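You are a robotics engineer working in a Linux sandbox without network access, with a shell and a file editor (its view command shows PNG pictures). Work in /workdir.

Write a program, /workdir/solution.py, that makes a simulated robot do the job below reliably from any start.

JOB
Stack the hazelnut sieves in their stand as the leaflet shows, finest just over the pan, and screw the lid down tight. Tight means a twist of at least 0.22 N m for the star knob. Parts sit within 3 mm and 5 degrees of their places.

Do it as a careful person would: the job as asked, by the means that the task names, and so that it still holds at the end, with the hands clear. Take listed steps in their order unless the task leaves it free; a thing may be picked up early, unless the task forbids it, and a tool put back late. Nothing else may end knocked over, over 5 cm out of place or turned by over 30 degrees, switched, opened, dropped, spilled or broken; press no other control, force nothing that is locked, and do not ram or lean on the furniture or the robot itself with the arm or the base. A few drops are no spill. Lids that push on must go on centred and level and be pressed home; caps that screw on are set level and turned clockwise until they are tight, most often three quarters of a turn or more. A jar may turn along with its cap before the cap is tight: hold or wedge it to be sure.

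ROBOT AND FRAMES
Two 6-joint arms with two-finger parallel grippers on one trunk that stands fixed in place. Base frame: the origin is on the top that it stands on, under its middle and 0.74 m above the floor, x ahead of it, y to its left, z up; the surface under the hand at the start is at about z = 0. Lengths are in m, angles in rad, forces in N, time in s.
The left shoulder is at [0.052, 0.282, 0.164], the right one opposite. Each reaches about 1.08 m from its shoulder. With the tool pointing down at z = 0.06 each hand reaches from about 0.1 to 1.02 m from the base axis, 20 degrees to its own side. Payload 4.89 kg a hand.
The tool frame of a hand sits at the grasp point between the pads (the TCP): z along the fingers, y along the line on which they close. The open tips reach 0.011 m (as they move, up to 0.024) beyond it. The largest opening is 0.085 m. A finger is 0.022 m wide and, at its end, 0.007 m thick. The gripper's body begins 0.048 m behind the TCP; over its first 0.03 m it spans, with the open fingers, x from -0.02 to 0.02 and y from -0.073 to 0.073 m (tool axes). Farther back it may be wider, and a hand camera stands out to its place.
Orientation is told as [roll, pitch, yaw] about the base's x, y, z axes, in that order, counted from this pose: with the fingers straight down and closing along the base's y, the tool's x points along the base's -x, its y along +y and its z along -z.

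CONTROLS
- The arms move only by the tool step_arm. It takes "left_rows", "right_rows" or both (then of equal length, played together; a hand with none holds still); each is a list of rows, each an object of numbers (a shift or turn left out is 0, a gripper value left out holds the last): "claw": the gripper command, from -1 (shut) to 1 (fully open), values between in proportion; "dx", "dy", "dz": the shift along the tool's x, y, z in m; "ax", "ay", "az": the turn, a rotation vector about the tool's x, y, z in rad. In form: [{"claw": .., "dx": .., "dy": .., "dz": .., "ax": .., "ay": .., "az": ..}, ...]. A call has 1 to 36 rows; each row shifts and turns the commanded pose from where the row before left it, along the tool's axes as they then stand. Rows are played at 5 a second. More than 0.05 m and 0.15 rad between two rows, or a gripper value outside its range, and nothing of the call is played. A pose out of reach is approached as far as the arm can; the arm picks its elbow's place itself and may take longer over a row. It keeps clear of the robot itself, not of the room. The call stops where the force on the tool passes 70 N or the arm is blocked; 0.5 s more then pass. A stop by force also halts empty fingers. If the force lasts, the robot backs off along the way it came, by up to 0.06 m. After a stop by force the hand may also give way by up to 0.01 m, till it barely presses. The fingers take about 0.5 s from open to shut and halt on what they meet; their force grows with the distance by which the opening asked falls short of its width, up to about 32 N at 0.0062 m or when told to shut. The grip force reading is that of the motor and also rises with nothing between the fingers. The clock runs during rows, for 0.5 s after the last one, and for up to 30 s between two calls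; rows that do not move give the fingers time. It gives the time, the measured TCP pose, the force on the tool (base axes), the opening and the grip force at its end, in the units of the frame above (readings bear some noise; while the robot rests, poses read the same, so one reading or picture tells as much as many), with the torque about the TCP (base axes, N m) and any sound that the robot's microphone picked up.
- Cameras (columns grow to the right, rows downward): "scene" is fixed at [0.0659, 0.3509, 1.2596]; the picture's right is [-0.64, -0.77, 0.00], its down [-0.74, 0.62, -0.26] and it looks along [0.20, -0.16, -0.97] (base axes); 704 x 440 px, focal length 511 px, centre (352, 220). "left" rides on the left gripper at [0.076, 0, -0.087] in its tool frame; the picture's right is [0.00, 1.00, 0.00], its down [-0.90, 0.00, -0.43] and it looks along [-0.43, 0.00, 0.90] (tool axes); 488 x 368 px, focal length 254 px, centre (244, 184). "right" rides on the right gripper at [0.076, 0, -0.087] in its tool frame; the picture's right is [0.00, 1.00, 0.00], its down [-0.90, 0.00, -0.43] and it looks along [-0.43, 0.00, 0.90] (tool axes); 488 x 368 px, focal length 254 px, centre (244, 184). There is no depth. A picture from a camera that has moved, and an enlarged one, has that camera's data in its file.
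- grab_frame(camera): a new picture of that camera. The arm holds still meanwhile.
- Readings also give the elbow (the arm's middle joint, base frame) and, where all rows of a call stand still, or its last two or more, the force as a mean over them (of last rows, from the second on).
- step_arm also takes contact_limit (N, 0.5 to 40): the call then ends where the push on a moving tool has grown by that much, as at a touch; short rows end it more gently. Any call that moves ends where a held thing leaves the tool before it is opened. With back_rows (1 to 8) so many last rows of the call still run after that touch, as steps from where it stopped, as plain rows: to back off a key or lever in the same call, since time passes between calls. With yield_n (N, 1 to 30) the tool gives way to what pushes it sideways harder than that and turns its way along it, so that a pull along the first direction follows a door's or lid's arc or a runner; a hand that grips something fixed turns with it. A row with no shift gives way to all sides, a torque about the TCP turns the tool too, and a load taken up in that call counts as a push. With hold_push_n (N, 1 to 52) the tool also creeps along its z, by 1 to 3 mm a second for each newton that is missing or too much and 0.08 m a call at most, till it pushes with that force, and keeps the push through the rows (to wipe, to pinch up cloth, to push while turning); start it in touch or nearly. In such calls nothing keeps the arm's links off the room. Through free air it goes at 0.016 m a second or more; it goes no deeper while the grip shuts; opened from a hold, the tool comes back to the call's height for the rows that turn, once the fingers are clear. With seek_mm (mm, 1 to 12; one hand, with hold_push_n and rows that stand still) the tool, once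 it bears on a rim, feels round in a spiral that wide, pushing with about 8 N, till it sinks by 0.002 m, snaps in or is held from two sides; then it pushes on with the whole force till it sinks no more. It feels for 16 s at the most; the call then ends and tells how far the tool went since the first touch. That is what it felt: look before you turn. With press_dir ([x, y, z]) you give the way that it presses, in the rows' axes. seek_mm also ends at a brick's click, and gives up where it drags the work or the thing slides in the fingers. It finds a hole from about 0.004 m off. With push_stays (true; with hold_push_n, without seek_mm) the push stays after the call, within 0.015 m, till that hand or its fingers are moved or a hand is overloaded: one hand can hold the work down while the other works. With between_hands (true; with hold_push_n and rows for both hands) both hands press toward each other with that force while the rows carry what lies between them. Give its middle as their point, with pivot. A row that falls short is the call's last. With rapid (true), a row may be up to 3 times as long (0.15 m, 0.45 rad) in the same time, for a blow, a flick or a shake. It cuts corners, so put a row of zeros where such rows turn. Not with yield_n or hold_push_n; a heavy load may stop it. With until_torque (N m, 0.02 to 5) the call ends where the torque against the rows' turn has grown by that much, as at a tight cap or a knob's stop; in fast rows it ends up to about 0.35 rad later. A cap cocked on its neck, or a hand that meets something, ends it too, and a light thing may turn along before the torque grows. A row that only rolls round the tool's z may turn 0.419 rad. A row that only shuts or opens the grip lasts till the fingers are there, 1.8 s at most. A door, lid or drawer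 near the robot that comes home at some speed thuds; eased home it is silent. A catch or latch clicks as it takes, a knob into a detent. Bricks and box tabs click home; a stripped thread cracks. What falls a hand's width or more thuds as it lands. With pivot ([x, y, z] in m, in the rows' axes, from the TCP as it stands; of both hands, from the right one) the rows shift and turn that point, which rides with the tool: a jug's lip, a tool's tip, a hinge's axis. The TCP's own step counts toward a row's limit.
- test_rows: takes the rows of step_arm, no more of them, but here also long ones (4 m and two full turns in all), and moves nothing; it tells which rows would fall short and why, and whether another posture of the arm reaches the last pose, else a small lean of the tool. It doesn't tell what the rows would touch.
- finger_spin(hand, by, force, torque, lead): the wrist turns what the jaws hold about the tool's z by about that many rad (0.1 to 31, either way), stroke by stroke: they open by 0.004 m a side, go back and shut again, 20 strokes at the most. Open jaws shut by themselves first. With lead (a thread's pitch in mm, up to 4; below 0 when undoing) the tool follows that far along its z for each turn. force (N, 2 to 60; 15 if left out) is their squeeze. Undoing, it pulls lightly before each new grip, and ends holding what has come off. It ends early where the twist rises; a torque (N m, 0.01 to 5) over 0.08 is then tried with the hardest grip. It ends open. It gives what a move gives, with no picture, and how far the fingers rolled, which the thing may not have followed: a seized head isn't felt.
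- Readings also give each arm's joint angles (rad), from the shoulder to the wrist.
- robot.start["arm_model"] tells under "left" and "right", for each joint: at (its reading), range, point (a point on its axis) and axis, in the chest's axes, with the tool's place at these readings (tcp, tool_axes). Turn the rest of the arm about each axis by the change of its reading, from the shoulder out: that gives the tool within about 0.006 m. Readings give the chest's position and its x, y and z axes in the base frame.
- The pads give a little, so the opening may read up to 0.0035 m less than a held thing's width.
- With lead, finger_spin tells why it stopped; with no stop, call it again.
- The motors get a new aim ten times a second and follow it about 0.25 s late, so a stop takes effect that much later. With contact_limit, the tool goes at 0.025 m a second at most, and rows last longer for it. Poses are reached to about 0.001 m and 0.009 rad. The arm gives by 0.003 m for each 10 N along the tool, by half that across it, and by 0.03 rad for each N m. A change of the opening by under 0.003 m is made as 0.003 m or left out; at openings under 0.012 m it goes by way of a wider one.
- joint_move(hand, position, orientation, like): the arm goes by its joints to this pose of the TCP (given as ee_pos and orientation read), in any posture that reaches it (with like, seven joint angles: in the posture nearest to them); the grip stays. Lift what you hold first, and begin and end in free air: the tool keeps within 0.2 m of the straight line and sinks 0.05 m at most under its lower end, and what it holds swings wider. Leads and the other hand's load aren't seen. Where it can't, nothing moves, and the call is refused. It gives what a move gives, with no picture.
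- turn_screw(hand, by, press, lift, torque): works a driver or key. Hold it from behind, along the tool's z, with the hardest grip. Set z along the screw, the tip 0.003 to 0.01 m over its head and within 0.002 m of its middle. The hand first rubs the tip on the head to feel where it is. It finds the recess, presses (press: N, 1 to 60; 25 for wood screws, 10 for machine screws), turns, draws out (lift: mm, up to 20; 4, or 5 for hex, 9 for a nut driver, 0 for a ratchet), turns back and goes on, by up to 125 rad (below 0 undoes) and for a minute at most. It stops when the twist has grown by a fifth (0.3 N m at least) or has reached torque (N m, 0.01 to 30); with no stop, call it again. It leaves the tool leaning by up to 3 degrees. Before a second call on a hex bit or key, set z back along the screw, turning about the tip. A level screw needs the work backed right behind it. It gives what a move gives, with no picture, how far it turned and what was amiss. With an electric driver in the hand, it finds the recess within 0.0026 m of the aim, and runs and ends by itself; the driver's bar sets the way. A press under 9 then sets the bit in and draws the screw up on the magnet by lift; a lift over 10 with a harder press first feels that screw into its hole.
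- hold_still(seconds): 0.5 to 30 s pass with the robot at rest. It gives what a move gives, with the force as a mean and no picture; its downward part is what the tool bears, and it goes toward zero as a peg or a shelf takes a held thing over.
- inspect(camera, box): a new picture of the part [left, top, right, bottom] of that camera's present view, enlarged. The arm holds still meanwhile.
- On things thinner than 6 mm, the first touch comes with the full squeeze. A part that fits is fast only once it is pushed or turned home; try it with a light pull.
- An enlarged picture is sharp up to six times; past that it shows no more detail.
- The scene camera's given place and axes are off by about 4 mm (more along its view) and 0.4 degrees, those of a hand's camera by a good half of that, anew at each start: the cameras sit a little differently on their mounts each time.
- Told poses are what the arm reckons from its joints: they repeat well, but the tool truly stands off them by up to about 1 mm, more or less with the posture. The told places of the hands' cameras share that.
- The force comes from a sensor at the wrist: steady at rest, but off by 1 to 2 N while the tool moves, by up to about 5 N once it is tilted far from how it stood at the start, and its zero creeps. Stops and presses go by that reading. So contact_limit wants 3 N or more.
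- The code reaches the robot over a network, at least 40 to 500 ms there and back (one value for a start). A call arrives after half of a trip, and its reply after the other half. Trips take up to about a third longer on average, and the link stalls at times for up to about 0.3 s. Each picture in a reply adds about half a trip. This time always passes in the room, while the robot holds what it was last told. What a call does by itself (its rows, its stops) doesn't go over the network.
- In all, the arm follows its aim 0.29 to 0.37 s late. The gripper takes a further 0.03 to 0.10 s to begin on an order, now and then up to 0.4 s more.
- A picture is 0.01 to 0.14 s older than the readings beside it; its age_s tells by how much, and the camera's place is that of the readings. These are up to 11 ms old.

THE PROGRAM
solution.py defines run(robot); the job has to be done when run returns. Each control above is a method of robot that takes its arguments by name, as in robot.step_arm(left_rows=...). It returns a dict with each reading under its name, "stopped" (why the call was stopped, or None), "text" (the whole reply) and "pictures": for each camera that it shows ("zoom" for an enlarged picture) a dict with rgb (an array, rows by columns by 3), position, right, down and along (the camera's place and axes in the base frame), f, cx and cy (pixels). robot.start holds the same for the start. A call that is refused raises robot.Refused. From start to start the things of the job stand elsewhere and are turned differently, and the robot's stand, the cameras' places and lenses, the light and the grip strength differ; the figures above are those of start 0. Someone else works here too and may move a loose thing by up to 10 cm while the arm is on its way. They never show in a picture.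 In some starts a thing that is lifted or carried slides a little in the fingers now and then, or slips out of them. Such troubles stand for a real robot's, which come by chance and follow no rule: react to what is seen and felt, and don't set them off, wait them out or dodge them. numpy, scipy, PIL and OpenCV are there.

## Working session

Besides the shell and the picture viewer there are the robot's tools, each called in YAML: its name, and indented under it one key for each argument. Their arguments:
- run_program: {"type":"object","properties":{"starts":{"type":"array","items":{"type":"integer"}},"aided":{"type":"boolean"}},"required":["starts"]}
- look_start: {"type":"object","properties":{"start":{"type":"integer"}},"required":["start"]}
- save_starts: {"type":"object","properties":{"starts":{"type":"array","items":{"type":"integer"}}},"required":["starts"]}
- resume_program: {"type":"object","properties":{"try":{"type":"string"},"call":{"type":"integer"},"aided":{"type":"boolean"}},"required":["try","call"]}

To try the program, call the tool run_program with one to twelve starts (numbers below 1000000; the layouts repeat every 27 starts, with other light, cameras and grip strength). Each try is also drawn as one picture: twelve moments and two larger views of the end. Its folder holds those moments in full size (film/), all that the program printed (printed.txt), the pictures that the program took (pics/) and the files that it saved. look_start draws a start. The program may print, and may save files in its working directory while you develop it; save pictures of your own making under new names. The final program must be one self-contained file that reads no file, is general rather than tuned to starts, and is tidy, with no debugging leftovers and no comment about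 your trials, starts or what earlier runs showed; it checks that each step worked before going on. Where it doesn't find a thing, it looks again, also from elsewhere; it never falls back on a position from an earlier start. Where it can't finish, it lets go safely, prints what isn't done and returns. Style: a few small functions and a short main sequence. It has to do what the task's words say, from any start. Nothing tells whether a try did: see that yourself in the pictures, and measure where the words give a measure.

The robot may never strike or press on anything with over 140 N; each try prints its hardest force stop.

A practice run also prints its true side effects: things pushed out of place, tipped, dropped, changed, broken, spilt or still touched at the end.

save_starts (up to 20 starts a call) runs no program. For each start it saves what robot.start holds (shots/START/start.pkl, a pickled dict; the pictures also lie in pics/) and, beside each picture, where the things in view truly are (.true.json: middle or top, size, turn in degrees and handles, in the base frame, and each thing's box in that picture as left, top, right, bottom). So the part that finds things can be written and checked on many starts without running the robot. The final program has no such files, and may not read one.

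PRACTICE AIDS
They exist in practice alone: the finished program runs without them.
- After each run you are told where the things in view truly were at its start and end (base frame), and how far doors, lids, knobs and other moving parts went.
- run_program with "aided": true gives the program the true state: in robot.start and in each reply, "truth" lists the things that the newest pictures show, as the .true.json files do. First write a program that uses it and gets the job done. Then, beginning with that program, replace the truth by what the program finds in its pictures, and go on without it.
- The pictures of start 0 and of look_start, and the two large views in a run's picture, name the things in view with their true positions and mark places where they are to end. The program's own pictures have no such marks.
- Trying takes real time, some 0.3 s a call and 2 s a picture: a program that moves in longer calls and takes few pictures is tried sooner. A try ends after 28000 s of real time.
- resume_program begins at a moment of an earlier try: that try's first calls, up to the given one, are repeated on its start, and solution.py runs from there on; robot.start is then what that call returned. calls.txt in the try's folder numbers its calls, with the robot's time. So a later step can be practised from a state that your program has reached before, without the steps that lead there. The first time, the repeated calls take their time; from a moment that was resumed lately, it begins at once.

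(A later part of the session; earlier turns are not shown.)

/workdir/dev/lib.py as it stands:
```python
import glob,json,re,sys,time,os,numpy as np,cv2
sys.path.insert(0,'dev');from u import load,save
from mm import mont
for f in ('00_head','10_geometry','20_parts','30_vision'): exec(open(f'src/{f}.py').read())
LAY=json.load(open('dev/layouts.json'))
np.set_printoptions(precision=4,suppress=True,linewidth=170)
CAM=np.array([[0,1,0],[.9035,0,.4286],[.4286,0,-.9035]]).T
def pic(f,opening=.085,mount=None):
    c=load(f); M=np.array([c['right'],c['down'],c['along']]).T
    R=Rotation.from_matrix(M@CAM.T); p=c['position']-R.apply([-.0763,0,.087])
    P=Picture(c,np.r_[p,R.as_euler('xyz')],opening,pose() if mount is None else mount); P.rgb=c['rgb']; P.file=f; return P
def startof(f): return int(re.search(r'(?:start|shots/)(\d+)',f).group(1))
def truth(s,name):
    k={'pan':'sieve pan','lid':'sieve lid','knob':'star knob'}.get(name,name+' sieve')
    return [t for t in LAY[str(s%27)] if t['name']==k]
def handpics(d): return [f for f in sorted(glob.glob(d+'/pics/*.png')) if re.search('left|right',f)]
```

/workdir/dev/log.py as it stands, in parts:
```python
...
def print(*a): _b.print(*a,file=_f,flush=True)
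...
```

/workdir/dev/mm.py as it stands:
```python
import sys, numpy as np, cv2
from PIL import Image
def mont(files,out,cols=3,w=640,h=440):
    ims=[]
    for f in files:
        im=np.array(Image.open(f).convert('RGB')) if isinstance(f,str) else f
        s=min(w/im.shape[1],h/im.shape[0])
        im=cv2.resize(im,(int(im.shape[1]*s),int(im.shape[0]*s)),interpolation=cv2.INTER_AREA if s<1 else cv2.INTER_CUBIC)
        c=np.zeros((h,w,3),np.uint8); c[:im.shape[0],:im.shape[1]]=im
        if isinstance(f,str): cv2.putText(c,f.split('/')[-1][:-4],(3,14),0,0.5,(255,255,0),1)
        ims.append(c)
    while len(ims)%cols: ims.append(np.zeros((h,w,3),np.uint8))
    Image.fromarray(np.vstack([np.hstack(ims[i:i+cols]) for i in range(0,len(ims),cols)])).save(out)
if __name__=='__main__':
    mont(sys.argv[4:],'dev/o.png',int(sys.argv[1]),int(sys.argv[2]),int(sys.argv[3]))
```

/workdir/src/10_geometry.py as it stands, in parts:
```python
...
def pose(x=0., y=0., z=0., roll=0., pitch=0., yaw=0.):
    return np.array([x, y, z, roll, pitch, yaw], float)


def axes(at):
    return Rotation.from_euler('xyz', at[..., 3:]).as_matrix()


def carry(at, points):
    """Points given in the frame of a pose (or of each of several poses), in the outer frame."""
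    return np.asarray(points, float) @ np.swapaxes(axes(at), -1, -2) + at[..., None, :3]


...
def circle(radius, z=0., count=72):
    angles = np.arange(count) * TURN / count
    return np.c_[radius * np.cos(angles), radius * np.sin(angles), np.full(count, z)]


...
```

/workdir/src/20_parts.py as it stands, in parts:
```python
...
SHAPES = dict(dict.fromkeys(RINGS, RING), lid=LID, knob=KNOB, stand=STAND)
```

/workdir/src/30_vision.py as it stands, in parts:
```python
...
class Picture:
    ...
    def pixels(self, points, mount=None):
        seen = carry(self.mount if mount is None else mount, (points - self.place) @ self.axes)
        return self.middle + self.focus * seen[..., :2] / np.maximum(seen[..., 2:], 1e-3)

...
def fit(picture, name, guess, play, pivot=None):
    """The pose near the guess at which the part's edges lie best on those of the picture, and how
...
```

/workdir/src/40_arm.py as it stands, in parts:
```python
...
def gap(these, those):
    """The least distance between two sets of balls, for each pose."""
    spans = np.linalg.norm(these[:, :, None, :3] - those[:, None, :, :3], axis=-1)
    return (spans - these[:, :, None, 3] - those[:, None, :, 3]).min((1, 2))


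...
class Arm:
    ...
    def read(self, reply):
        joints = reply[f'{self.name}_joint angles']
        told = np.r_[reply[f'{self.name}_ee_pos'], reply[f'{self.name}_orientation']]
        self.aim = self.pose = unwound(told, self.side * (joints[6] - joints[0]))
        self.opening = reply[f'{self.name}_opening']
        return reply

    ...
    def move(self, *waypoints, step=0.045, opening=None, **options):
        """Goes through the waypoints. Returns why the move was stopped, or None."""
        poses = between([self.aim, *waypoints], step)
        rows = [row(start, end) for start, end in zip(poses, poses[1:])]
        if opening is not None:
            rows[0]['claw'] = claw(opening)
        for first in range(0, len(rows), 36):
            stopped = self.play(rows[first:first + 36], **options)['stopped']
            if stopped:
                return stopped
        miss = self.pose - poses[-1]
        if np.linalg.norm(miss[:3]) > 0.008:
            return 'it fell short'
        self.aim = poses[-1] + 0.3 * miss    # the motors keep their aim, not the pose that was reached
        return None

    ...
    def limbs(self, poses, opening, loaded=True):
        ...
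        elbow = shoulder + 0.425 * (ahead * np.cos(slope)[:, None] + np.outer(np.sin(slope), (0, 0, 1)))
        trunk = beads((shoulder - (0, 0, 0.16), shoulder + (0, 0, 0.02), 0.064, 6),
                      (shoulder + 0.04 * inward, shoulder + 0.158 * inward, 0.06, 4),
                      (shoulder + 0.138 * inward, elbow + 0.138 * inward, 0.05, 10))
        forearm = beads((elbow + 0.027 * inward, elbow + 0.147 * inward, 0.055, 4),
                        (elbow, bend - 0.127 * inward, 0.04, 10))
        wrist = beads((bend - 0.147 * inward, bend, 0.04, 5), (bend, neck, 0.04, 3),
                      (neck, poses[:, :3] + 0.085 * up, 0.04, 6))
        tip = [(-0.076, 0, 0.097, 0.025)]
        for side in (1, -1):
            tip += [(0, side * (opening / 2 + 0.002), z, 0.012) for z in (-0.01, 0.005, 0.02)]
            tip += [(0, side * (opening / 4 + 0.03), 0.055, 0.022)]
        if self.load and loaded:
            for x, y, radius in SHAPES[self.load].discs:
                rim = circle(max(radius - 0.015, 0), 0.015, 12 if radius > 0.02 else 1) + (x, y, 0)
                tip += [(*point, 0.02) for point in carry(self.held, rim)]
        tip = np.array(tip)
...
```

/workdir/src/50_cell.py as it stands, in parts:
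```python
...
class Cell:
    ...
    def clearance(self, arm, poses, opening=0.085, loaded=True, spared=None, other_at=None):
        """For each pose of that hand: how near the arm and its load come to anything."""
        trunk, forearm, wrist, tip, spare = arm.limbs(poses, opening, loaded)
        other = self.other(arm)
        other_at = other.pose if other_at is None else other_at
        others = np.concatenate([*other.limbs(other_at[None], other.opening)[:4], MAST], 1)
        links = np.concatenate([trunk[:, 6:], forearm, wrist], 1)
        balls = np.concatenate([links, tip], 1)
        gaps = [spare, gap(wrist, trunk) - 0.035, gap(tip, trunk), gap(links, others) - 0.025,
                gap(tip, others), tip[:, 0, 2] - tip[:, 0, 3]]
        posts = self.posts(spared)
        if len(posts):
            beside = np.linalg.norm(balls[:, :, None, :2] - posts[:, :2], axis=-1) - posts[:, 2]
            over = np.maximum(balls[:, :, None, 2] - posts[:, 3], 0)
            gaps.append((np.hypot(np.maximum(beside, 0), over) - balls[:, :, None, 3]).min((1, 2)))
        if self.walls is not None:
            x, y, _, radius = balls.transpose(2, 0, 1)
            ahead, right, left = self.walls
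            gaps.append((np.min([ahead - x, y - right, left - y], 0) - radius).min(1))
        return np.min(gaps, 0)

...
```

View /workdir/dev/o.png

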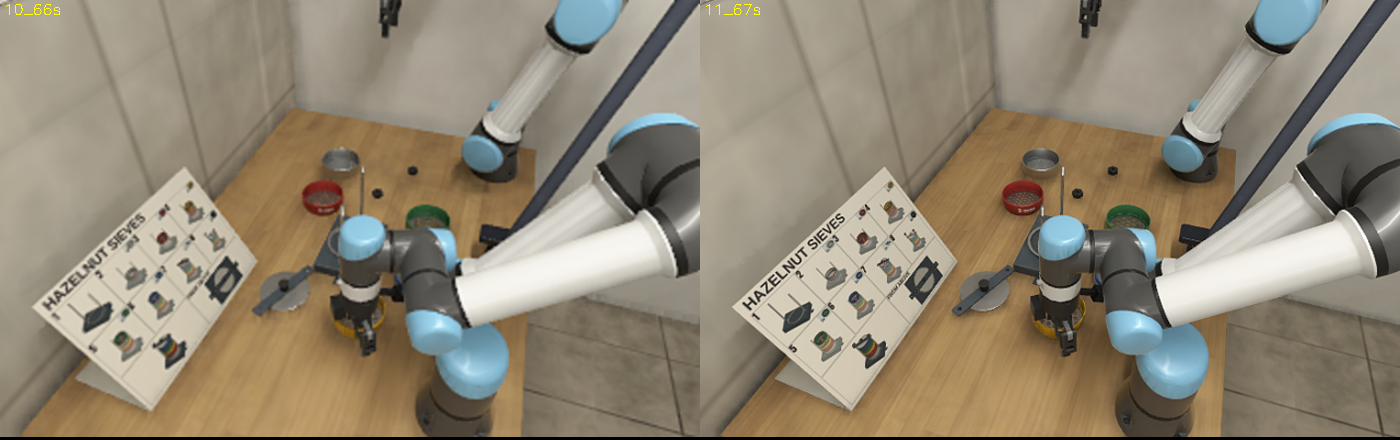

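```bash
cd /workdir; python3 - <<'EOF'
s=open('src/50_cell.py').read()
s=s.replace("""gaps = [spare, gap(wrist, trunk) - 0.035, gap(tip, trunk), gap(links, others) - 0.025,
                gap(tip, others), tip[:, 0, 2] - tip[:, 0, 3]]""","""gaps = [spare, gap(wrist, trunk) - 0.04, gap(tip, trunk) - 0.018, gap(links, others) - 0.04,
                gap(tip, others) - 0.018, tip[:, 0, 2] - tip[:, 0, 3]]""")
open('src/50_cell.py','w').write(s)
s=open('src/40_arm.py').read()
s=s.replace("if np.linalg.norm(miss[:3]) > 0.008:","if np.linalg.norm(miss[:3]) > 0.008 or np.linalg.norm(miss[3:]) > 0.04:").replace("(-0.076, 0, 0.097, 0.025)","(-0.076, 0, 0.097, 0.028)")
open('src/40_arm.py','w').write(s)
EOF
cat >> dev/lib.py <<'EOF'
def draw(P,name,at,z=2,crop=False,edges=None):
    im=cv2.resize(P.rgb,None,fx=z,fy=z,interpolation=cv2.INTER_CUBIC); e=SHAPES[name].edges if edges is None else edges; e=e[:len(e)//2]
    uv=(P.pixels(carry(at,e))+.5)*z-.5
    for u,v in uv.clip(-1e4,1e4): cv2.circle(im,(int(u*16),int(v*16)),14,(255,0,255),-1,cv2.LINE_AA,4)
    if crop:
        a=np.maximum(uv.min(0)-12*z,0).astype(int);b=(uv.max(0)+12*z).astype(int);im=im[a[1]:b[1],a[0]:b[0]]
    return im
def handof(P):
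    R=Rotation.from_matrix(P.axes@CAM.T); return np.r_[P.place-R.apply([-.0763,0,.087]),R.as_euler('xyz')]
EOF
cat > dev/t6.py <<'EOF'
exec(open('dev/lib.py').read())
fs=handpics('runs/021_start46')[6:10];ims=[]
for f in fs:
    P=pic(f,.03);at,q=fit(P,'stand',pose(.38,-.03),pose(.012,.012,.008,yaw=.05));print(at,q)
    ims.append(draw(P,'stand',at,4,True))
mont(ims[:2],'dev/o.png',2,850,760)
EOF
python3 dev/t6.py
```

```text
[ 0.3811 -0.0316  0.0014  0.      0.     -0.0003] 0.7273531594697653
[ 0.3811 -0.0295  0.0015  0.      0.     -0.0024] 0.7190803540751952
[ 0.3785 -0.0294  0.0007  0.      0.      0.0114] 0.6822084824743812
[ 0.3776 -0.0281  0.0016  0.      0.      0.0078] 0.7385246869306862
```

View /workdir/dev/o.png

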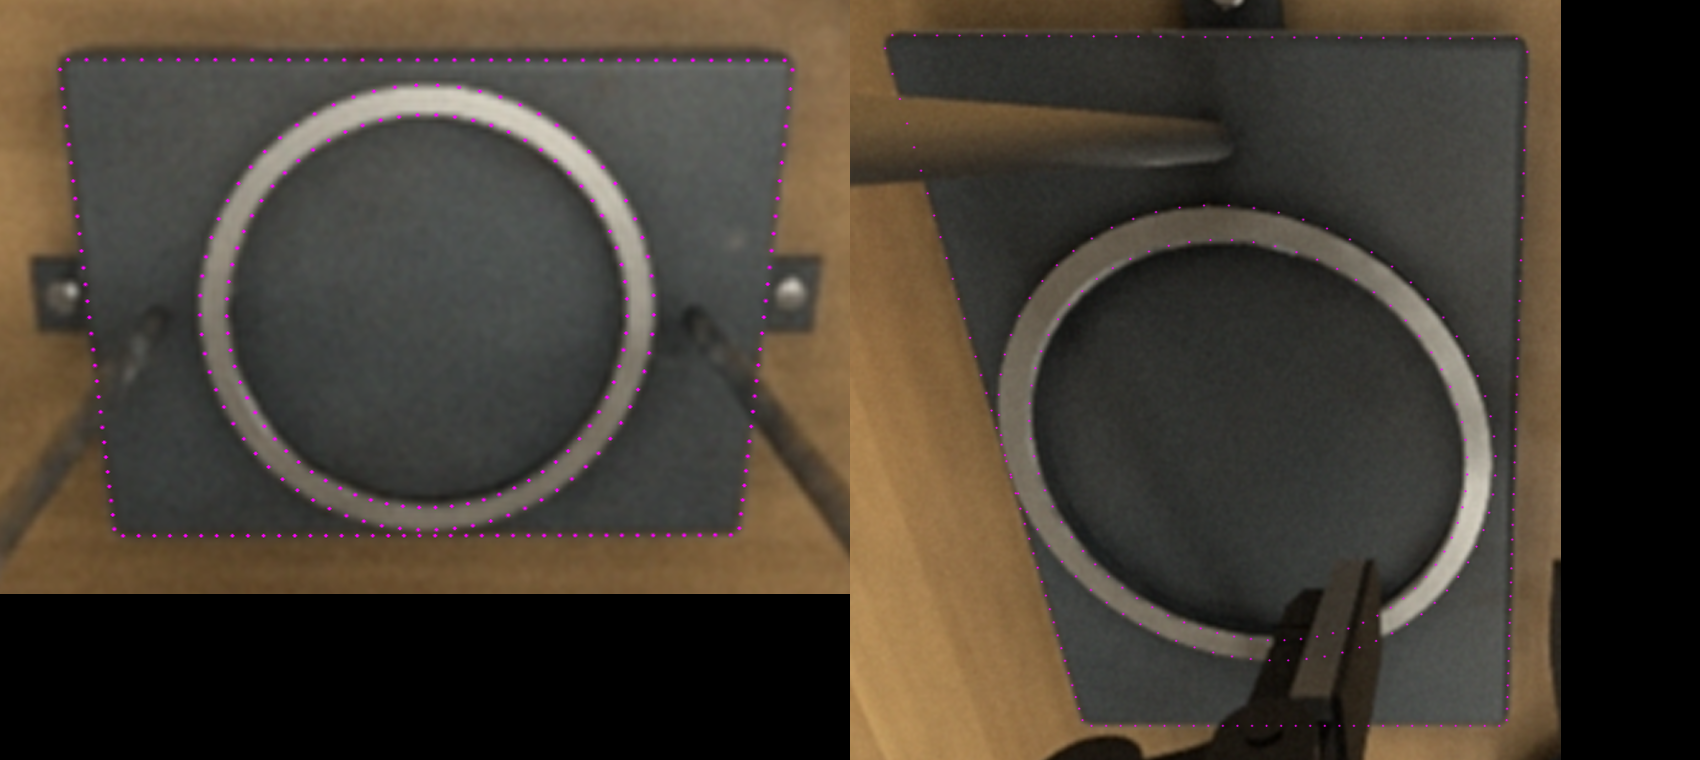

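```bash
cd /workdir && wc -l src/*.py && cat src/00_head.py src/10_geometry.py src/20_parts.py src/30_vision.py
```

```text
   15 src/00_head.py
   59 src/10_geometry.py
   42 src/20_parts.py
  162 src/30_vision.py
  118 src/40_arm.py
  123 src/50_cell.py
   74 src/60_survey.py
  593 total
"""Stacks the hazelnut sieves in their stand and screws the lid down with the two star knobs."""
import itertools

import cv2
import numpy as np
from scipy.optimize import differential_evolution, least_squares
from scipy.spatial.transform import Rotation

TURN = 2 * np.pi


class Trouble(Exception):
    """A step that did not work out."""


# ---------------------------------------------------------------- geometry
# A pose is [x, y, z, roll, pitch, yaw]. A hand's frame has its origin at the TCP, y along the
# jaws and z up the gripper; a part's frame has its origin in the middle of its foot.

def pose(x=0., y=0., z=0., roll=0., pitch=0., yaw=0.):
    return np.array([x, y, z, roll, pitch, yaw], float)


def axes(at):
    return Rotation.from_euler('xyz', at[..., 3:]).as_matrix()


def carry(at, points):
    """Points given in the frame of a pose (or of each of several poses), in the outer frame."""
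    return np.asarray(points, float) @ np.swapaxes(axes(at), -1, -2) + at[..., None, :3]


def unwound(at, yaw):
    """The same pose, with its yaw as near to the given one as whole turns bring it."""
    return at + pose(yaw=TURN * np.round((yaw - at[5]) / TURN))


def chain(a, b):
    angles = Rotation.from_matrix(axes(a) @ axes(b)).as_euler('xyz')
    return unwound(np.r_[carry(a, [b[:3]])[0], angles], a[5] + b[5])


def inverse(a):
    angles = Rotation.from_matrix(axes(a).T).as_euler('xyz')
    return unwound(np.r_[-a[:3] @ axes(a), angles], -a[5])


def tilt(at):
    return np.arccos(min(1., axes(at)[2, 2]))


def apart(a, b):
    return np.hypot(a[0] - b[0], a[1] - b[1])


def between(waypoints, step=0.045, turn=0.14):
    """Poses along the straight legs between waypoints, at most one step apart."""
    poses = [waypoints[0]]
    for a, b in zip(waypoints, waypoints[1:]):
        count = max(np.linalg.norm(b[:3] - a[:3]) / step, np.linalg.norm(b[3:] - a[3:]) / turn)
        poses += list(np.linspace(a, b, int(count) + 2)[1:])
    return np.array(poses)


def circle(radius, z=0., count=72):
    angles = np.arange(count) * TURN / count
    return np.c_[radius * np.cos(angles), radius * np.sin(angles), np.full(count, z)]


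def rectangle(half_x, half_y, z):
    corners = [pose(a * half_x, b * half_y, z) for a, b in ((1, 1), (-1, 1), (-1, -1), (1, -1), (1, 1))]
    return between(corners, step=0.005)[:-1, :3]


# ---------------------------------------------------------------- the parts

RINGS = ('pan', 'red', 'yellow', 'green', 'blue')    # the leaflet's order, from the bottom up
LOOSE = RINGS[1:] + ('lid', 'pan', 'knob')           # from the easiest to tell to the hardest
PLATE_TOP, NESTING, ROD_OFFSET, ROD_TOP = 0.030, 0.032, 0.078, 0.224
LID_SEAT = PLATE_TOP + len(RINGS) * NESTING
KNOB_SEAT = LID_SEAT + 0.016
THREAD_PITCH = 0.00125
TIGHT = 0.35                                         # N m; the job asks for at least 0.22


class Shape:
    """A kind of part: its bulk, its sharp edges and where the pads take it."""

    def __init__(self, discs, height, loops, symmetry, grip=(0., 0.), width=0., opening=0.):
        self.discs, self.height, self.symmetry = np.array(discs), height, symmetry
        self.grip, self.width, self.opening = grip, width, opening
        self.edges = np.concatenate([np.stack([loop, np.roll(loop, 1, 0)], 1) for loop in loops])
        middles, runs = self.edges.mean(1), self.edges[:, 1] - self.edges[:, 0]
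        self.edges = np.r_[middles, middles + 0.1 * runs]


def star(z):
    lobes = 0.0155 + 0.0015 * np.cos(np.arange(48) * 6 * TURN / 48)
    return circle(1., count=48) * lobes[:, None] + (0, 0, z)


RING = Shape([(0, 0, 0.0605)], 0.04, [circle(0.0605, 0.04), circle(0.0575, 0.04)],
             symmetry=0, grip=(0.0585, 0.023), width=0.004, opening=0.03)
LID = Shape([(0, 0, 0.0605), (0, 0.075, 0.02), (0, -0.075, 0.02)], 0.038,
            [circle(0.0605, 0.011), rectangle(0.013, 0.092, 0.016)]
            + [circle(0.005, 0.016, 16) + (0, y, 0) for y in (ROD_OFFSET, -ROD_OFFSET)],
            symmetry=2, grip=(0., 0.031), width=0.025, opening=0.05)
KNOB = Shape([(0, 0, 0.017)], 0.02, [star(0.02), circle(0.0044, 0.02, 32)],
             symmetry=6, grip=(0., 0.015), width=0.033, opening=0.055)
STAND = Shape([(x, y, 0.036) for x in (-0.042, 0, 0.042) for y in (-0.07, -0.024, 0.024, 0.07)]
              + [(0, -0.105, 0.018), (0, 0.105, 0.018)], 0.038,
              [circle(0.057, 0.038), circle(0.0645, 0.038), rectangle(0.07, 0.098, PLATE_TOP)],
              symmetry=2)
SHAPES = dict(dict.fromkeys(RINGS, RING), lid=LID, knob=KNOB, stand=STAND)


# ---------------------------------------------------------------- seeing

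CELL = 0.004
GRID = np.mgrid[-0.08:0.95:CELL, -0.95:1.05:CELL].transpose(1, 2, 0)


def above(value, limit, width=0.1):
    return np.clip(0.5 + (value - limit) / width, 0, 1)


def colour_layers(rgb):
    """How much each pixel looks like each material, judged against the wood of the bench."""
    red, green, blue = np.log(cv2.GaussianBlur(rgb, (0, 0), 0.6) + 8).transpose(2, 0, 1)
    warm, sallow = red - green, green - blue
    wood = (warm > 0.1) & (warm < 0.4) & (sallow > 0.18) & (sallow < 0.6) & (green > 3.9)
    if wood.any():
        warm, sallow = warm - np.median(warm[wood]), sallow - np.median(sallow[wood])
    layers = {'red': above(warm, 0.22),
              'yellow': above(sallow, 0.22) * above(warm, -0.15),
              'green': above(-warm, 0.3) * above(sallow, -0.2),
              'blue': above(-sallow, 0.45, 0.06) * above(-warm, 0.22)}
    plain = 1 - np.max(list(layers.values()), 0)
    wooden = above(warm + sallow, -0.26)
    return dict(layers, bench=plain * wooden, grey=plain * (1 - wooden), plain=plain)


def edge_layers(rgb):
    """The structure tensor (xx, 2xy, yy) of the picture at twice its size."""
    large = cv2.resize(cv2.GaussianBlur(rgb, (0, 0), 0.7), None, fx=2, fy=2,
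                       interpolation=cv2.INTER_CUBIC)
    level = cv2.GaussianBlur(large.mean(2), (0, 0), 16)[..., None] + 20
    dy, dx = np.gradient(large, axis=(0, 1)) / level
    return np.dstack([(dx * dx).sum(2), 2 * (dx * dy).sum(2), (dy * dy).sum(2)])


def sample(layer, spots):
    return cv2.remap(layer, spots.astype(np.float32), None, cv2.INTER_LINEAR)


class Picture:
    """A picture of a hand's camera. `mount` is how far that camera sits off its told place."""

    def __init__(self, shot, hand, opening, mount):
        rgb = shot['rgb'].astype(np.float32)
        self.mount, self.place = mount, np.array(shot['position'])
        self.axes = np.array([shot['right'], shot['down'], shot['along']]).T
        self.focus, self.middle = shot['f'], np.array([shot['cx'], shot['cy']]) - 0.5
        self.colours, self.edges = colour_layers(rgb), edge_layers(rgb)
        self.free = np.ones(rgb.shape[:2], np.float32)    # 0 where the gripper hides the room
        jaw = opening / 2
        finger = (-0.013, 0.013), (jaw - 0.001, jaw + 0.017), (jaw / 4 - 0.025, 0.04)
        link = (-0.02, 0.02), (jaw, jaw + 0.04), (0.024, 0.05)
        palm = (-0.03, 0.02), (0., 0.08), (0.058, 0.06)
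        for box, side in itertools.product((finger, link, palm), (1, -1)):
            corners = self.pixels(carry(hand, np.array(list(itertools.product(*box))) * (1, side, 1)))
            cv2.fillConvexPoly(self.free, cv2.convexHull(corners.round().astype(np.int32)), 0)

    def pixels(self, points, mount=None):
        seen = carry(self.mount if mount is None else mount, (points - self.place) @ self.axes)
        return self.middle + self.focus * seen[..., :2] / np.maximum(seen[..., 2:], 1e-3)

    def from_above(self, z):
        """The colour layers laid out on GRID at height z, and where the picture shows that plane."""
        spots = self.pixels(np.dstack([GRID, np.full(GRID.shape[:2], z)]))
        seen = sample(self.free, spots)
        return {colour: seen * sample(layer, spots) for colour, layer in self.colours.items()}, seen

    def on_edges(self, outlines):
        """How sharp an edge lies under each piece of these outlines, and which are in view."""
        spots, ahead = np.split(self.pixels(outlines), 2, axis=1)
        tx, ty = (ahead - spots).transpose(2, 0, 1)
        xx, xy, yy = sample(self.edges, 2 * spots + 0.5).transpose(2, 0, 1)
        step = np.sqrt(abs(xx * ty * ty - xy * tx * ty + yy * tx * tx) / (tx * tx + ty * ty + 1e-9))
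        seen = sample(self.free, spots)
        return seen * step / (step + 0.05), seen


def marks(name, yaw):
    """What a part looks like from above: areas, each with the colour that it should have."""
    u, v = np.mgrid[-36:37, -36:37] * CELL
    x, y = abs(u * np.cos(yaw) + v * np.sin(yaw)), abs(v * np.cos(yaw) - u * np.sin(yaw))
    r = np.hypot(u, v)

    def band(inner, outer):
        return (r >= inner) & (r < outer)

    if name == 'knob':
        return [('grey', band(0, 0.014)), ('bench', band(0.024, 0.03))]
    if name == 'pan':
        return [('grey', band(0, 0.04)), ('grey', band(0.05, 0.058)), ('bench', band(0.066, 0.076))]
    if name == 'lid':
        return [('grey', band(0, 0.056)), ('grey', (x < 0.01) & (y > 0.066) & (y < 0.088)),
                ('bench', band(0.067, 0.078) & (x > 0.024))]
    if name == 'stand':
        edge = np.maximum(x - 0.07, y - 0.098)
        return [('grey', edge < -0.02), ('grey', (edge > -0.014) & (edge < -0.003)),
                ('bench', (edge > 0.006) & (edge < 0.022))]
    return [(name, band(0.052, 0.062)), ('plain', band(0, 0.025))]


def likeness(layers, seen, areas):
    """For each cell of GRID: the least share of its colour that any of the areas has there."""
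    shares = []
    for colour, area in areas:
        kernel = (area / area.sum()).astype(np.float32)
        found, shown = (cv2.filter2D(layer, -1, kernel, borderType=cv2.BORDER_CONSTANT)
                        for layer in (layers[colour], seen))
        shares.append(found / np.maximum(shown, 0.85))
    return np.min(shares, 0)


def sightings(picture, name):
    """Where the picture seems to show that part standing on the bench, as (likeness, pose)."""
    layers, seen = picture.from_above({'lid': 0.014, 'knob': 0.014, 'stand': 0.028}.get(name, 0.036))
    yaws = np.arange(-6, 6) * np.pi / 12 if SHAPES[name].symmetry == 2 else [0.]
    maps = np.array([likeness(layers, seen, marks(name, yaw)) for yaw in yaws])
    best, found = maps.max(0), []
    while best.max() > (0.45 if name in RINGS[1:] else 0.6):
        cell = np.unravel_index(best.argmax(), best.shape)
        found.append((best[cell], pose(*GRID[cell], yaw=yaws[maps[:, cell[0], cell[1]].argmax()])))
        best[np.linalg.norm(GRID - GRID[cell], axis=2) < 1.5 * SHAPES[name].discs[0, 2]] = 0
    return found


def fit(picture, name, guess, play, pivot=None):
    """The pose near the guess at which the part's edges lie best on those of the picture, and how
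    well they do (0 to 1). `play` is how far it may be shifted and turned about the pivot."""
    pivot = guess if pivot is None else pivot
    local = chain(inverse(pivot), guess)
    edges, free = carry(local, SHAPES[name].edges), play > 0

    def changes(values):
        full = np.zeros((values.shape[1], 6))
        full[:, free] = values.T * play[free]
        return full

    def misfit(values):
        sharpness, _ = picture.on_edges(carry(pivot, carry(changes(values), edges)))
        return 0.005 * (values ** 2).sum(0) - sharpness.mean(1)

    best = differential_evolution(misfit, [(-1, 1)] * free.sum(), strategy='rand1bin', popsize=20,
                                  mutation=(0.3, 0.8), recombination=0.9, maxiter=200, tol=0.001,
                                  polish=False, vectorized=True, updating='deferred', seed=1)
    found = chain(chain(pivot, changes(best.x[:, None])[0]), local)
    sharpness, seen = picture.on_edges(carry(found, SHAPES[name].edges)[None])
    return found, sharpness.sum() / max(seen.sum(), 0.4 * seen.size)


def calibrate(pictures, stands):
    """The camera's mount and the stand's pose that explain where each picture shows the stand."""
    points = STAND.edges[::8]
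    spots = [picture.pixels(carry(stand, points)) for picture, stand in zip(pictures, stands)]

    def misfit(values):
        stand = carry(pose(*values[6:8], yaw=values[8]), points)
        errors = [picture.pixels(stand, values[:6]) - seen for picture, seen in zip(pictures, spots)]
        return np.r_[np.ravel(errors), values[:3] / 0.002, values[3:6] / 0.004]

    values = least_squares(misfit, np.r_[np.zeros(6), stands[0][[0, 1, 5]]]).x
    return values[:6], pose(*values[6:8], yaw=values[8])
```

```bash
cd /workdir && cat src/40_arm.py src/50_cell.py src/60_survey.py
```

```text
# ---------------------------------------------------------------- the arms

def beads(*links):
    """Balls [x, y, z, radius] strung along links given as (starts, ends, radius, count)."""
    strings = []
    for starts, ends, radius, count in links:
        centres = np.linspace(starts, ends, count, axis=1)
        strings.append(np.dstack([centres, np.full(centres.shape[:2], radius)]))
    return np.concatenate(strings, 1)


def gap(these, those):
    """The least distance between two sets of balls, for each pose."""
    spans = np.linalg.norm(these[:, :, None, :3] - those[:, None, :, :3], axis=-1)
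    return (spans - these[:, :, None, 3] - those[:, None, :, 3]).min((1, 2))


def row(start, end):
    """The row of step_arm that leads from one pose of a hand to the next."""
    shift = chain(inverse(start), end)
    values = np.r_[shift[:3], Rotation.from_matrix(axes(shift)).as_rotvec()] * np.tile([-1, 1, -1], 2)
    return dict(zip(('dx', 'dy', 'dz', 'ax', 'ay', 'az'), values.tolist()))


def claw(opening):
    return float(np.clip(2 * opening / 0.085 - 1, -1, 1))


class Arm:
    """One arm: where it is, what it holds, and the calls that move it."""

    def __init__(self, robot, name):
        self.robot, self.name, self.side = robot, name, 1 if name == 'left' else -1
        self.shoulder = np.add(robot.start['chest position'], robot.start['arm_model'][name]['point'][0])
        self.mount = pose()    # how far the camera sits off its told place
        self.stand = None      # the stand's pose as this hand measures it
        self.load = None       # the name of what it holds
        self.held = None       # and the pose of that in the hand's frame
        self.read(robot.start)

    def read(self, reply):
        joints = reply[f'{self.name}_joint angles']
        told = np.r_[reply[f'{self.name}_ee_pos'], reply[f'{self.name}_orientation']]
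        self.aim = self.pose = unwound(told, self.side * (joints[6] - joints[0]))
        self.opening = reply[f'{self.name}_opening']
        return reply

    def play(self, rows, **options):
        return self.read(self.robot.step_arm(**{f'{self.name}_rows': rows}, **options))

    def move(self, *waypoints, step=0.045, opening=None, **options):
        """Goes through the waypoints. Returns why the move was stopped, or None."""
        poses = between([self.aim, *waypoints], step)
        rows = [row(start, end) for start, end in zip(poses, poses[1:])]
        if opening is not None:
            rows[0]['claw'] = claw(opening)
        for first in range(0, len(rows), 36):
            stopped = self.play(rows[first:first + 36], **options)['stopped']
            if stopped:
                return stopped
        miss = self.pose - poses[-1]
        if np.linalg.norm(miss[:3]) > 0.008 or np.linalg.norm(miss[3:]) > 0.04:
            return 'it fell short'
        self.aim = poses[-1] + 0.3 * miss    # the motors keep their aim, not the pose that was reached
        return None

    def go(self, *waypoints, **options):
        stopped = self.move(*waypoints, **options)
        if stopped:
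            raise Trouble(f'the {self.name} arm did not arrive: {stopped}')

    def grip(self, opening):
        aim = self.aim
        self.play([{'claw': claw(opening)}])
        self.aim = aim

    def look(self):
        shot = self.robot.grab_frame(camera=self.name)['pictures'][self.name]
        return Picture(shot, self.pose, self.opening, self.mount)

    def heading(self, poses):
        out = poses[:, :3] + 0.242 * axes(poses)[:, :, 2] - self.shoulder
        span = np.hypot(out[:, 0], out[:, 1])
        return np.arctan2(out[:, 1], out[:, 0]) + self.side * np.arcsin(np.minimum(0.134 / span, 1)), span

    def limbs(self, poses, opening, loaded=True):
        """For each pose of the hand: trunk, forearm, wrist and tip as balls, and the reach to spare."""
        heading, span = self.heading(poses)
        up, ahead = axes(poses)[:, :, 2], np.c_[np.cos(heading), np.sin(heading), 0 * heading]
        inward, shoulder = self.side * np.cross(ahead, (0, 0, 1)), self.shoulder + 0 * ahead
        across = self.side * np.cross(up, inward)
        neck = poses[:, :3] + 0.242 * up
        bend = neck - 0.1 * across / np.linalg.norm(across, axis=1, keepdims=True)
        forward, rise = ((bend - shoulder) * ahead).sum(1), bend[:, 2] - self.shoulder[2]
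        reach = np.hypot(forward, rise)
        slope = np.arctan2(rise, forward) + np.arccos(np.minimum((0.027 + reach ** 2) / (0.85 * reach), 1))
        elbow = shoulder + 0.425 * (ahead * np.cos(slope)[:, None] + np.outer(np.sin(slope), (0, 0, 1)))
        trunk = beads((shoulder - (0, 0, 0.16), shoulder + (0, 0, 0.02), 0.064, 6),
                      (shoulder + 0.04 * inward, shoulder + 0.158 * inward, 0.06, 4),
                      (shoulder + 0.138 * inward, elbow + 0.138 * inward, 0.05, 10))
        forearm = beads((elbow + 0.027 * inward, elbow + 0.147 * inward, 0.055, 4),
                        (elbow, bend - 0.127 * inward, 0.04, 10))
        wrist = beads((bend - 0.147 * inward, bend, 0.04, 5), (bend, neck, 0.04, 3),
                      (neck, poses[:, :3] + 0.085 * up, 0.04, 6))
        tip = [(-0.076, 0, 0.097, 0.028)]
        for side in (1, -1):
            tip += [(0, side * (opening / 2 + 0.002), z, 0.012) for z in (-0.01, 0.005, 0.02)]
            tip += [(0, side * (opening / 4 + 0.03), 0.055, 0.022)]
        if self.load and loaded:
            for x, y, radius in SHAPES[self.load].discs:
                rim = circle(max(radius - 0.015, 0), 0.015, 12 if radius > 0.02 else 1) + (x, y, 0)
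                tip += [(*point, 0.02) for point in carry(self.held, rim)]
        tip = np.array(tip)
        tip = np.dstack([carry(poses, tip[:, :3]), np.tile(tip[:, 3], (len(poses), 1))])
        spare = np.min([0.82 - reach, span - 0.145, 0.2 * (3.0 - abs(poses[:, 5] - heading))], 0)
        return trunk, forearm, wrist, tip, spare


# ---------------------------------------------------------------- the workplace

TRAVEL = 0.30       # height at which a hand carries things over the rods
HOVER = 0.07        # height over a grip from which a hand takes its last look
ROOMY = 0.03        # clearance beyond which more is of no use
MAST = beads((np.array([[0., 0., 0.]]), np.array([[0., 0., 0.05]]), 0.055, 2),
             (np.array([[-0.1, 0., 0.085]]), np.array([[0.05, 0., 0.085]]), 0.035, 6),
             (np.array([[0.02, 0., 0.1]]), np.array([[-0.2, 0., 0.9]]), 0.03, 24))


def raised(at, height):
    return at + pose(z=height)


def crowding(clearance):
    """What it costs to pass that near to something."""
    return (np.maximum(ROOMY - clearance, 0) / 0.01) ** 2


class Cell:
    """The robot and what is known of the things around it."""

    def __init__(self, robot):
        self.robot, self.arms = robot, [Arm(robot, 'left'), Arm(robot, 'right')]
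        self.stand = None
        self.stack_top = PLATE_TOP
        self.missing = dict(dict.fromkeys(LOOSE, 1), knob=2)    # how many of each are not yet in place
        self.loose = {name: [] for name in LOOSE}               # where those were last seen
        self.leaflet = np.empty((0, 4))
        self.walls = None                                       # ahead, right and left

    def other(self, arm):
        return self.arms[arm is self.arms[0]]

    def posts(self, spared=None):
        """All that stands on the bench but the spared thing, as upright cylinders [x, y, radius, top]."""
        posts = list(self.leaflet)
        things = [(name, at) for name in LOOSE for at in self.loose[name] if at is not spared]
        if self.stand is not None:
            things.append(('stand', self.stand))
            posts.append((*self.stand[:2], 0.061, self.stack_top))
            rods = carry(self.stand, [(0, ROD_OFFSET, 0), (0, -ROD_OFFSET, 0)])
            posts += [(x, y, 0.004, ROD_TOP) for x, y, _ in rods]
        for name, at in things:
            discs = SHAPES[name].discs
            centres = carry(at, discs * (1, 1, 0))
            posts += [(x, y, r, z + SHAPES[name].height) for (x, y, z), r in zip(centres, discs[:, 2])]
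        return np.array(posts).reshape(-1, 4)

    def clearance(self, arm, poses, opening=0.085, loaded=True, spared=None, other_at=None):
        """For each pose of that hand: how near the arm and its load come to anything."""
        trunk, forearm, wrist, tip, spare = arm.limbs(poses, opening, loaded)
        other = self.other(arm)
        other_at = other.pose if other_at is None else other_at
        others = np.concatenate([*other.limbs(other_at[None], other.opening)[:4], MAST], 1)
        links = np.concatenate([trunk[:, 6:], forearm, wrist], 1)
        balls = np.concatenate([links, tip], 1)
        gaps = [spare, gap(wrist, trunk) - 0.04, gap(tip, trunk) - 0.018, gap(links, others) - 0.04,
                gap(tip, others) - 0.018, tip[:, 0, 2] - tip[:, 0, 3]]
        posts = self.posts(spared)
        if len(posts):
            beside = np.linalg.norm(balls[:, :, None, :2] - posts[:, :2], axis=-1) - posts[:, 2]
            over = np.maximum(balls[:, :, None, 2] - posts[:, 3], 0)
            gaps.append((np.hypot(np.maximum(beside, 0), over) - balls[:, :, None, 3]).min((1, 2)))
        if self.walls is not None:
            x, y, _, radius = balls.transpose(2, 0, 1)
            ahead, right, left = self.walls
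            gaps.append((np.min([ahead - x, y - right, left - y], 0) - radius).min(1))
        return np.min(gaps, 0)

    def routes(self, arm, goal):
        """Ways from where the hand is to the goal: up, across and down, the plainest first."""
        def lifted(at, height, out):
            away = (at[:2] - arm.shoulder[:2]) / apart(at, arm.shoulder)
            return np.r_[at[:2] + out * away, max(at[2], height), at[3:]]

        outs = sorted(itertools.product((0, 0.1, 0.2), repeat=2), key=sum)
        for (first, last), height, bow in itertools.product(outs, (TRAVEL, TRAVEL + 0.08), (0, 0.12, -0.12)):
            start, end = lifted(arm.aim, height, first), lifted(goal, height, last)
            yield [start, lifted((start + end) / 2, height, bow), end, goal]

    def travel(self, arm, goal, opening=None):
        """Brings that hand to the goal by the route that keeps best clear of everything."""
        width = max(arm.opening, opening or 0)
        ends = self.clearance(arm, np.array([arm.aim, goal]), width).min()
        most, best = -np.inf, None
        for route in itertools.chain([[goal]], self.routes(arm, goal)):
            least = self.clearance(arm, between([arm.aim, *route], 0.02), width).min()
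            if least > most + 0.002:
                most, best = least, route
            if most > min(ROOMY, ends - 0.002):
                break
        if most < min(0.005, ends - 0.002):
            raise Trouble(f'no clear way for the {arm.name} arm')
        arm.go(*best, opening=opening)

    def parking(self, arm):
        return pose(0.42, self.stand[1] + arm.side * 0.45, 0.42)

    def park(self, arm):
        if np.linalg.norm((arm.pose - self.parking(arm))[:3]) > 0.02:
            self.travel(arm, self.parking(arm))

    def choose(self, options, opening, loaded=True, spared=None):
        """Of (cost, arm, pose) options, the arm and pose that also leave the most room."""
        rated = []
        for arm in self.arms:
            own = [(cost, at) for cost, whose, at in options if whose is arm]
            if not own:
                continue
            costs, poses = map(np.array, zip(*own))
            swing = (poses[:, 5] - arm.heading(poses)[0] + np.pi) % TURN - np.pi
            poses[:, 5] = arm.heading(poses)[0] + swing
            room = np.min([self.clearance(arm, raised(poses, height), opening, loaded, spared,
                                          self.parking(self.other(arm))) for height in (0, HOVER)], 0)
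            costs = costs + crowding(room) + 0.1 * abs(swing) + 100 * (room < 0.004)
            rated.append((costs.min(), arm, poses[costs.argmin()]))
        cost, arm, at = min(rated, key=lambda option: option[0])
        if cost > 100:
            raise Trouble('no hand has room to get there')
        return arm, at


# ---------------------------------------------------------------- finding things

def overlaps(cell, name, at):
    """Whether a part standing there would be inside the robot or a thing that is already known."""
    posts = [(*arm.shoulder[:2], 0.075, 1) for arm in cell.arms] + [(0, 0, 0.06, 1), *cell.posts()]
    x, y, radius, _ = np.array(posts).T
    return (np.hypot(x - at[0], y - at[1]) < radius + 0.6 * SHAPES[name].discs[0, 2]).any()


def note_parts(cell, pictures):
    """Notes afresh where the pictures show the parts that are not yet in place."""
    cell.loose = {name: [] for name in LOOSE}
    for name in (name for name in LOOSE if cell.missing[name]):
        found = [sighting for picture in pictures for sighting in sightings(picture, name)]
        votes = [sum(like ** 2 for like, near in found if apart(near, at) < 0.02) for _, at in found]
        for _, (_, at) in sorted(zip(votes, found), key=lambda vote: -vote[0] - vote[1][0]):
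            if len(cell.loose[name]) < cell.missing[name] and not overlaps(cell, name, at):
                cell.loose[name].append(at)


def note_fixtures(cell, pictures):
    """Notes the stand, the bench's ends (which may be walls) and the leaflet that stands on it."""
    found = [(*sighting, picture) for picture in pictures for sighting in sightings(picture, 'stand')]
    if not found:
        raise Trouble('the stand is not in sight')
    _, at, picture = max(found, key=lambda sighting: sighting[0])
    cell.stand = fit(picture, 'stand', at, pose(0.015, 0.015, yaw=0.25))[0]
    wood = np.max([picture.from_above(0)[0]['bench'] for picture in pictures], 0) > 0.5
    wood = cv2.morphologyEx(wood.astype(np.uint8), cv2.MORPH_OPEN, np.ones((5, 5), np.uint8))
    _, labels, stats, _ = cv2.connectedComponentsWithStats(wood)
    bench = labels == 1 + stats[1:, cv2.CC_STAT_AREA].argmax()
    xs, ys = GRID[bench.sum(1) > 40, 0, 0], GRID[0, bench.sum(0) > 40, 1]
    cell.walls = xs.max() + 0.03, ys.min() - 0.03, ys.max() + 0.03
    x, y = GRID.transpose(2, 0, 1)
    covered = ~bench & (x > 0.2) & (x < xs.max()) & (y > ys.min()) & (y < ys.max())
    large = cv2.morphologyEx(covered.astype(np.uint8), cv2.MORPH_OPEN, np.ones((31, 61), np.uint8))
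    spots = GRID[::8, ::8][large[::8, ::8] > 0]
    cell.leaflet = np.array([(x, y, 0.02, min(0.27, 0.07 + 1.4 * (x - spots[:, 0].min())))
                             for x, y in spots]).reshape(-1, 4)


def survey(cell, shift=0.):
    """Pictures of the whole bench from above, two from each hand."""
    pictures = []
    for arm in cell.arms:
        cell.travel(arm, pose(0.5 - shift, arm.side * 0.3, 0.5, pitch=0.44), opening=0.085)
        pictures.append(arm.look())
    for arm in cell.arms:
        outer = arm.aim
        cell.travel(arm, pose(0.4 + shift, arm.side * 0.06, 0.5, pitch=0.44))
        pictures.append(arm.look())
        cell.travel(arm, outer)
    return pictures


def measure_stand(cell, arm):
    """Looks at the stand from all sides, which also tells how this hand's camera is mounted."""
    cell.park(cell.other(arm))
    views = [pose(-0.02, 0, TRAVEL), pose(-0.0585, 0, 0.13, yaw=np.pi / 2), pose(0.0585, 0, 0.13, yaw=-np.pi / 2),
             pose(0.02, 0, TRAVEL, yaw=-arm.side * 2.7)]
    pictures, stands = [], []
    for view in views:
        cell.travel(arm, chain(cell.stand, view), opening=0.03)
        picture = arm.look()
        stand, quality = fit(picture, 'stand', cell.stand, pose(0.012, 0.012, 0.008, yaw=0.05))
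        if quality > 0.4:
            pictures.append(picture)
            stands.append(stand)
    if len(pictures) < 3:
        raise Trouble(f'the {arm.name} camera does not show the stand well')
    arm.mount, arm.stand = calibrate(pictures, stands)
    cell.stand = arm.stand
```

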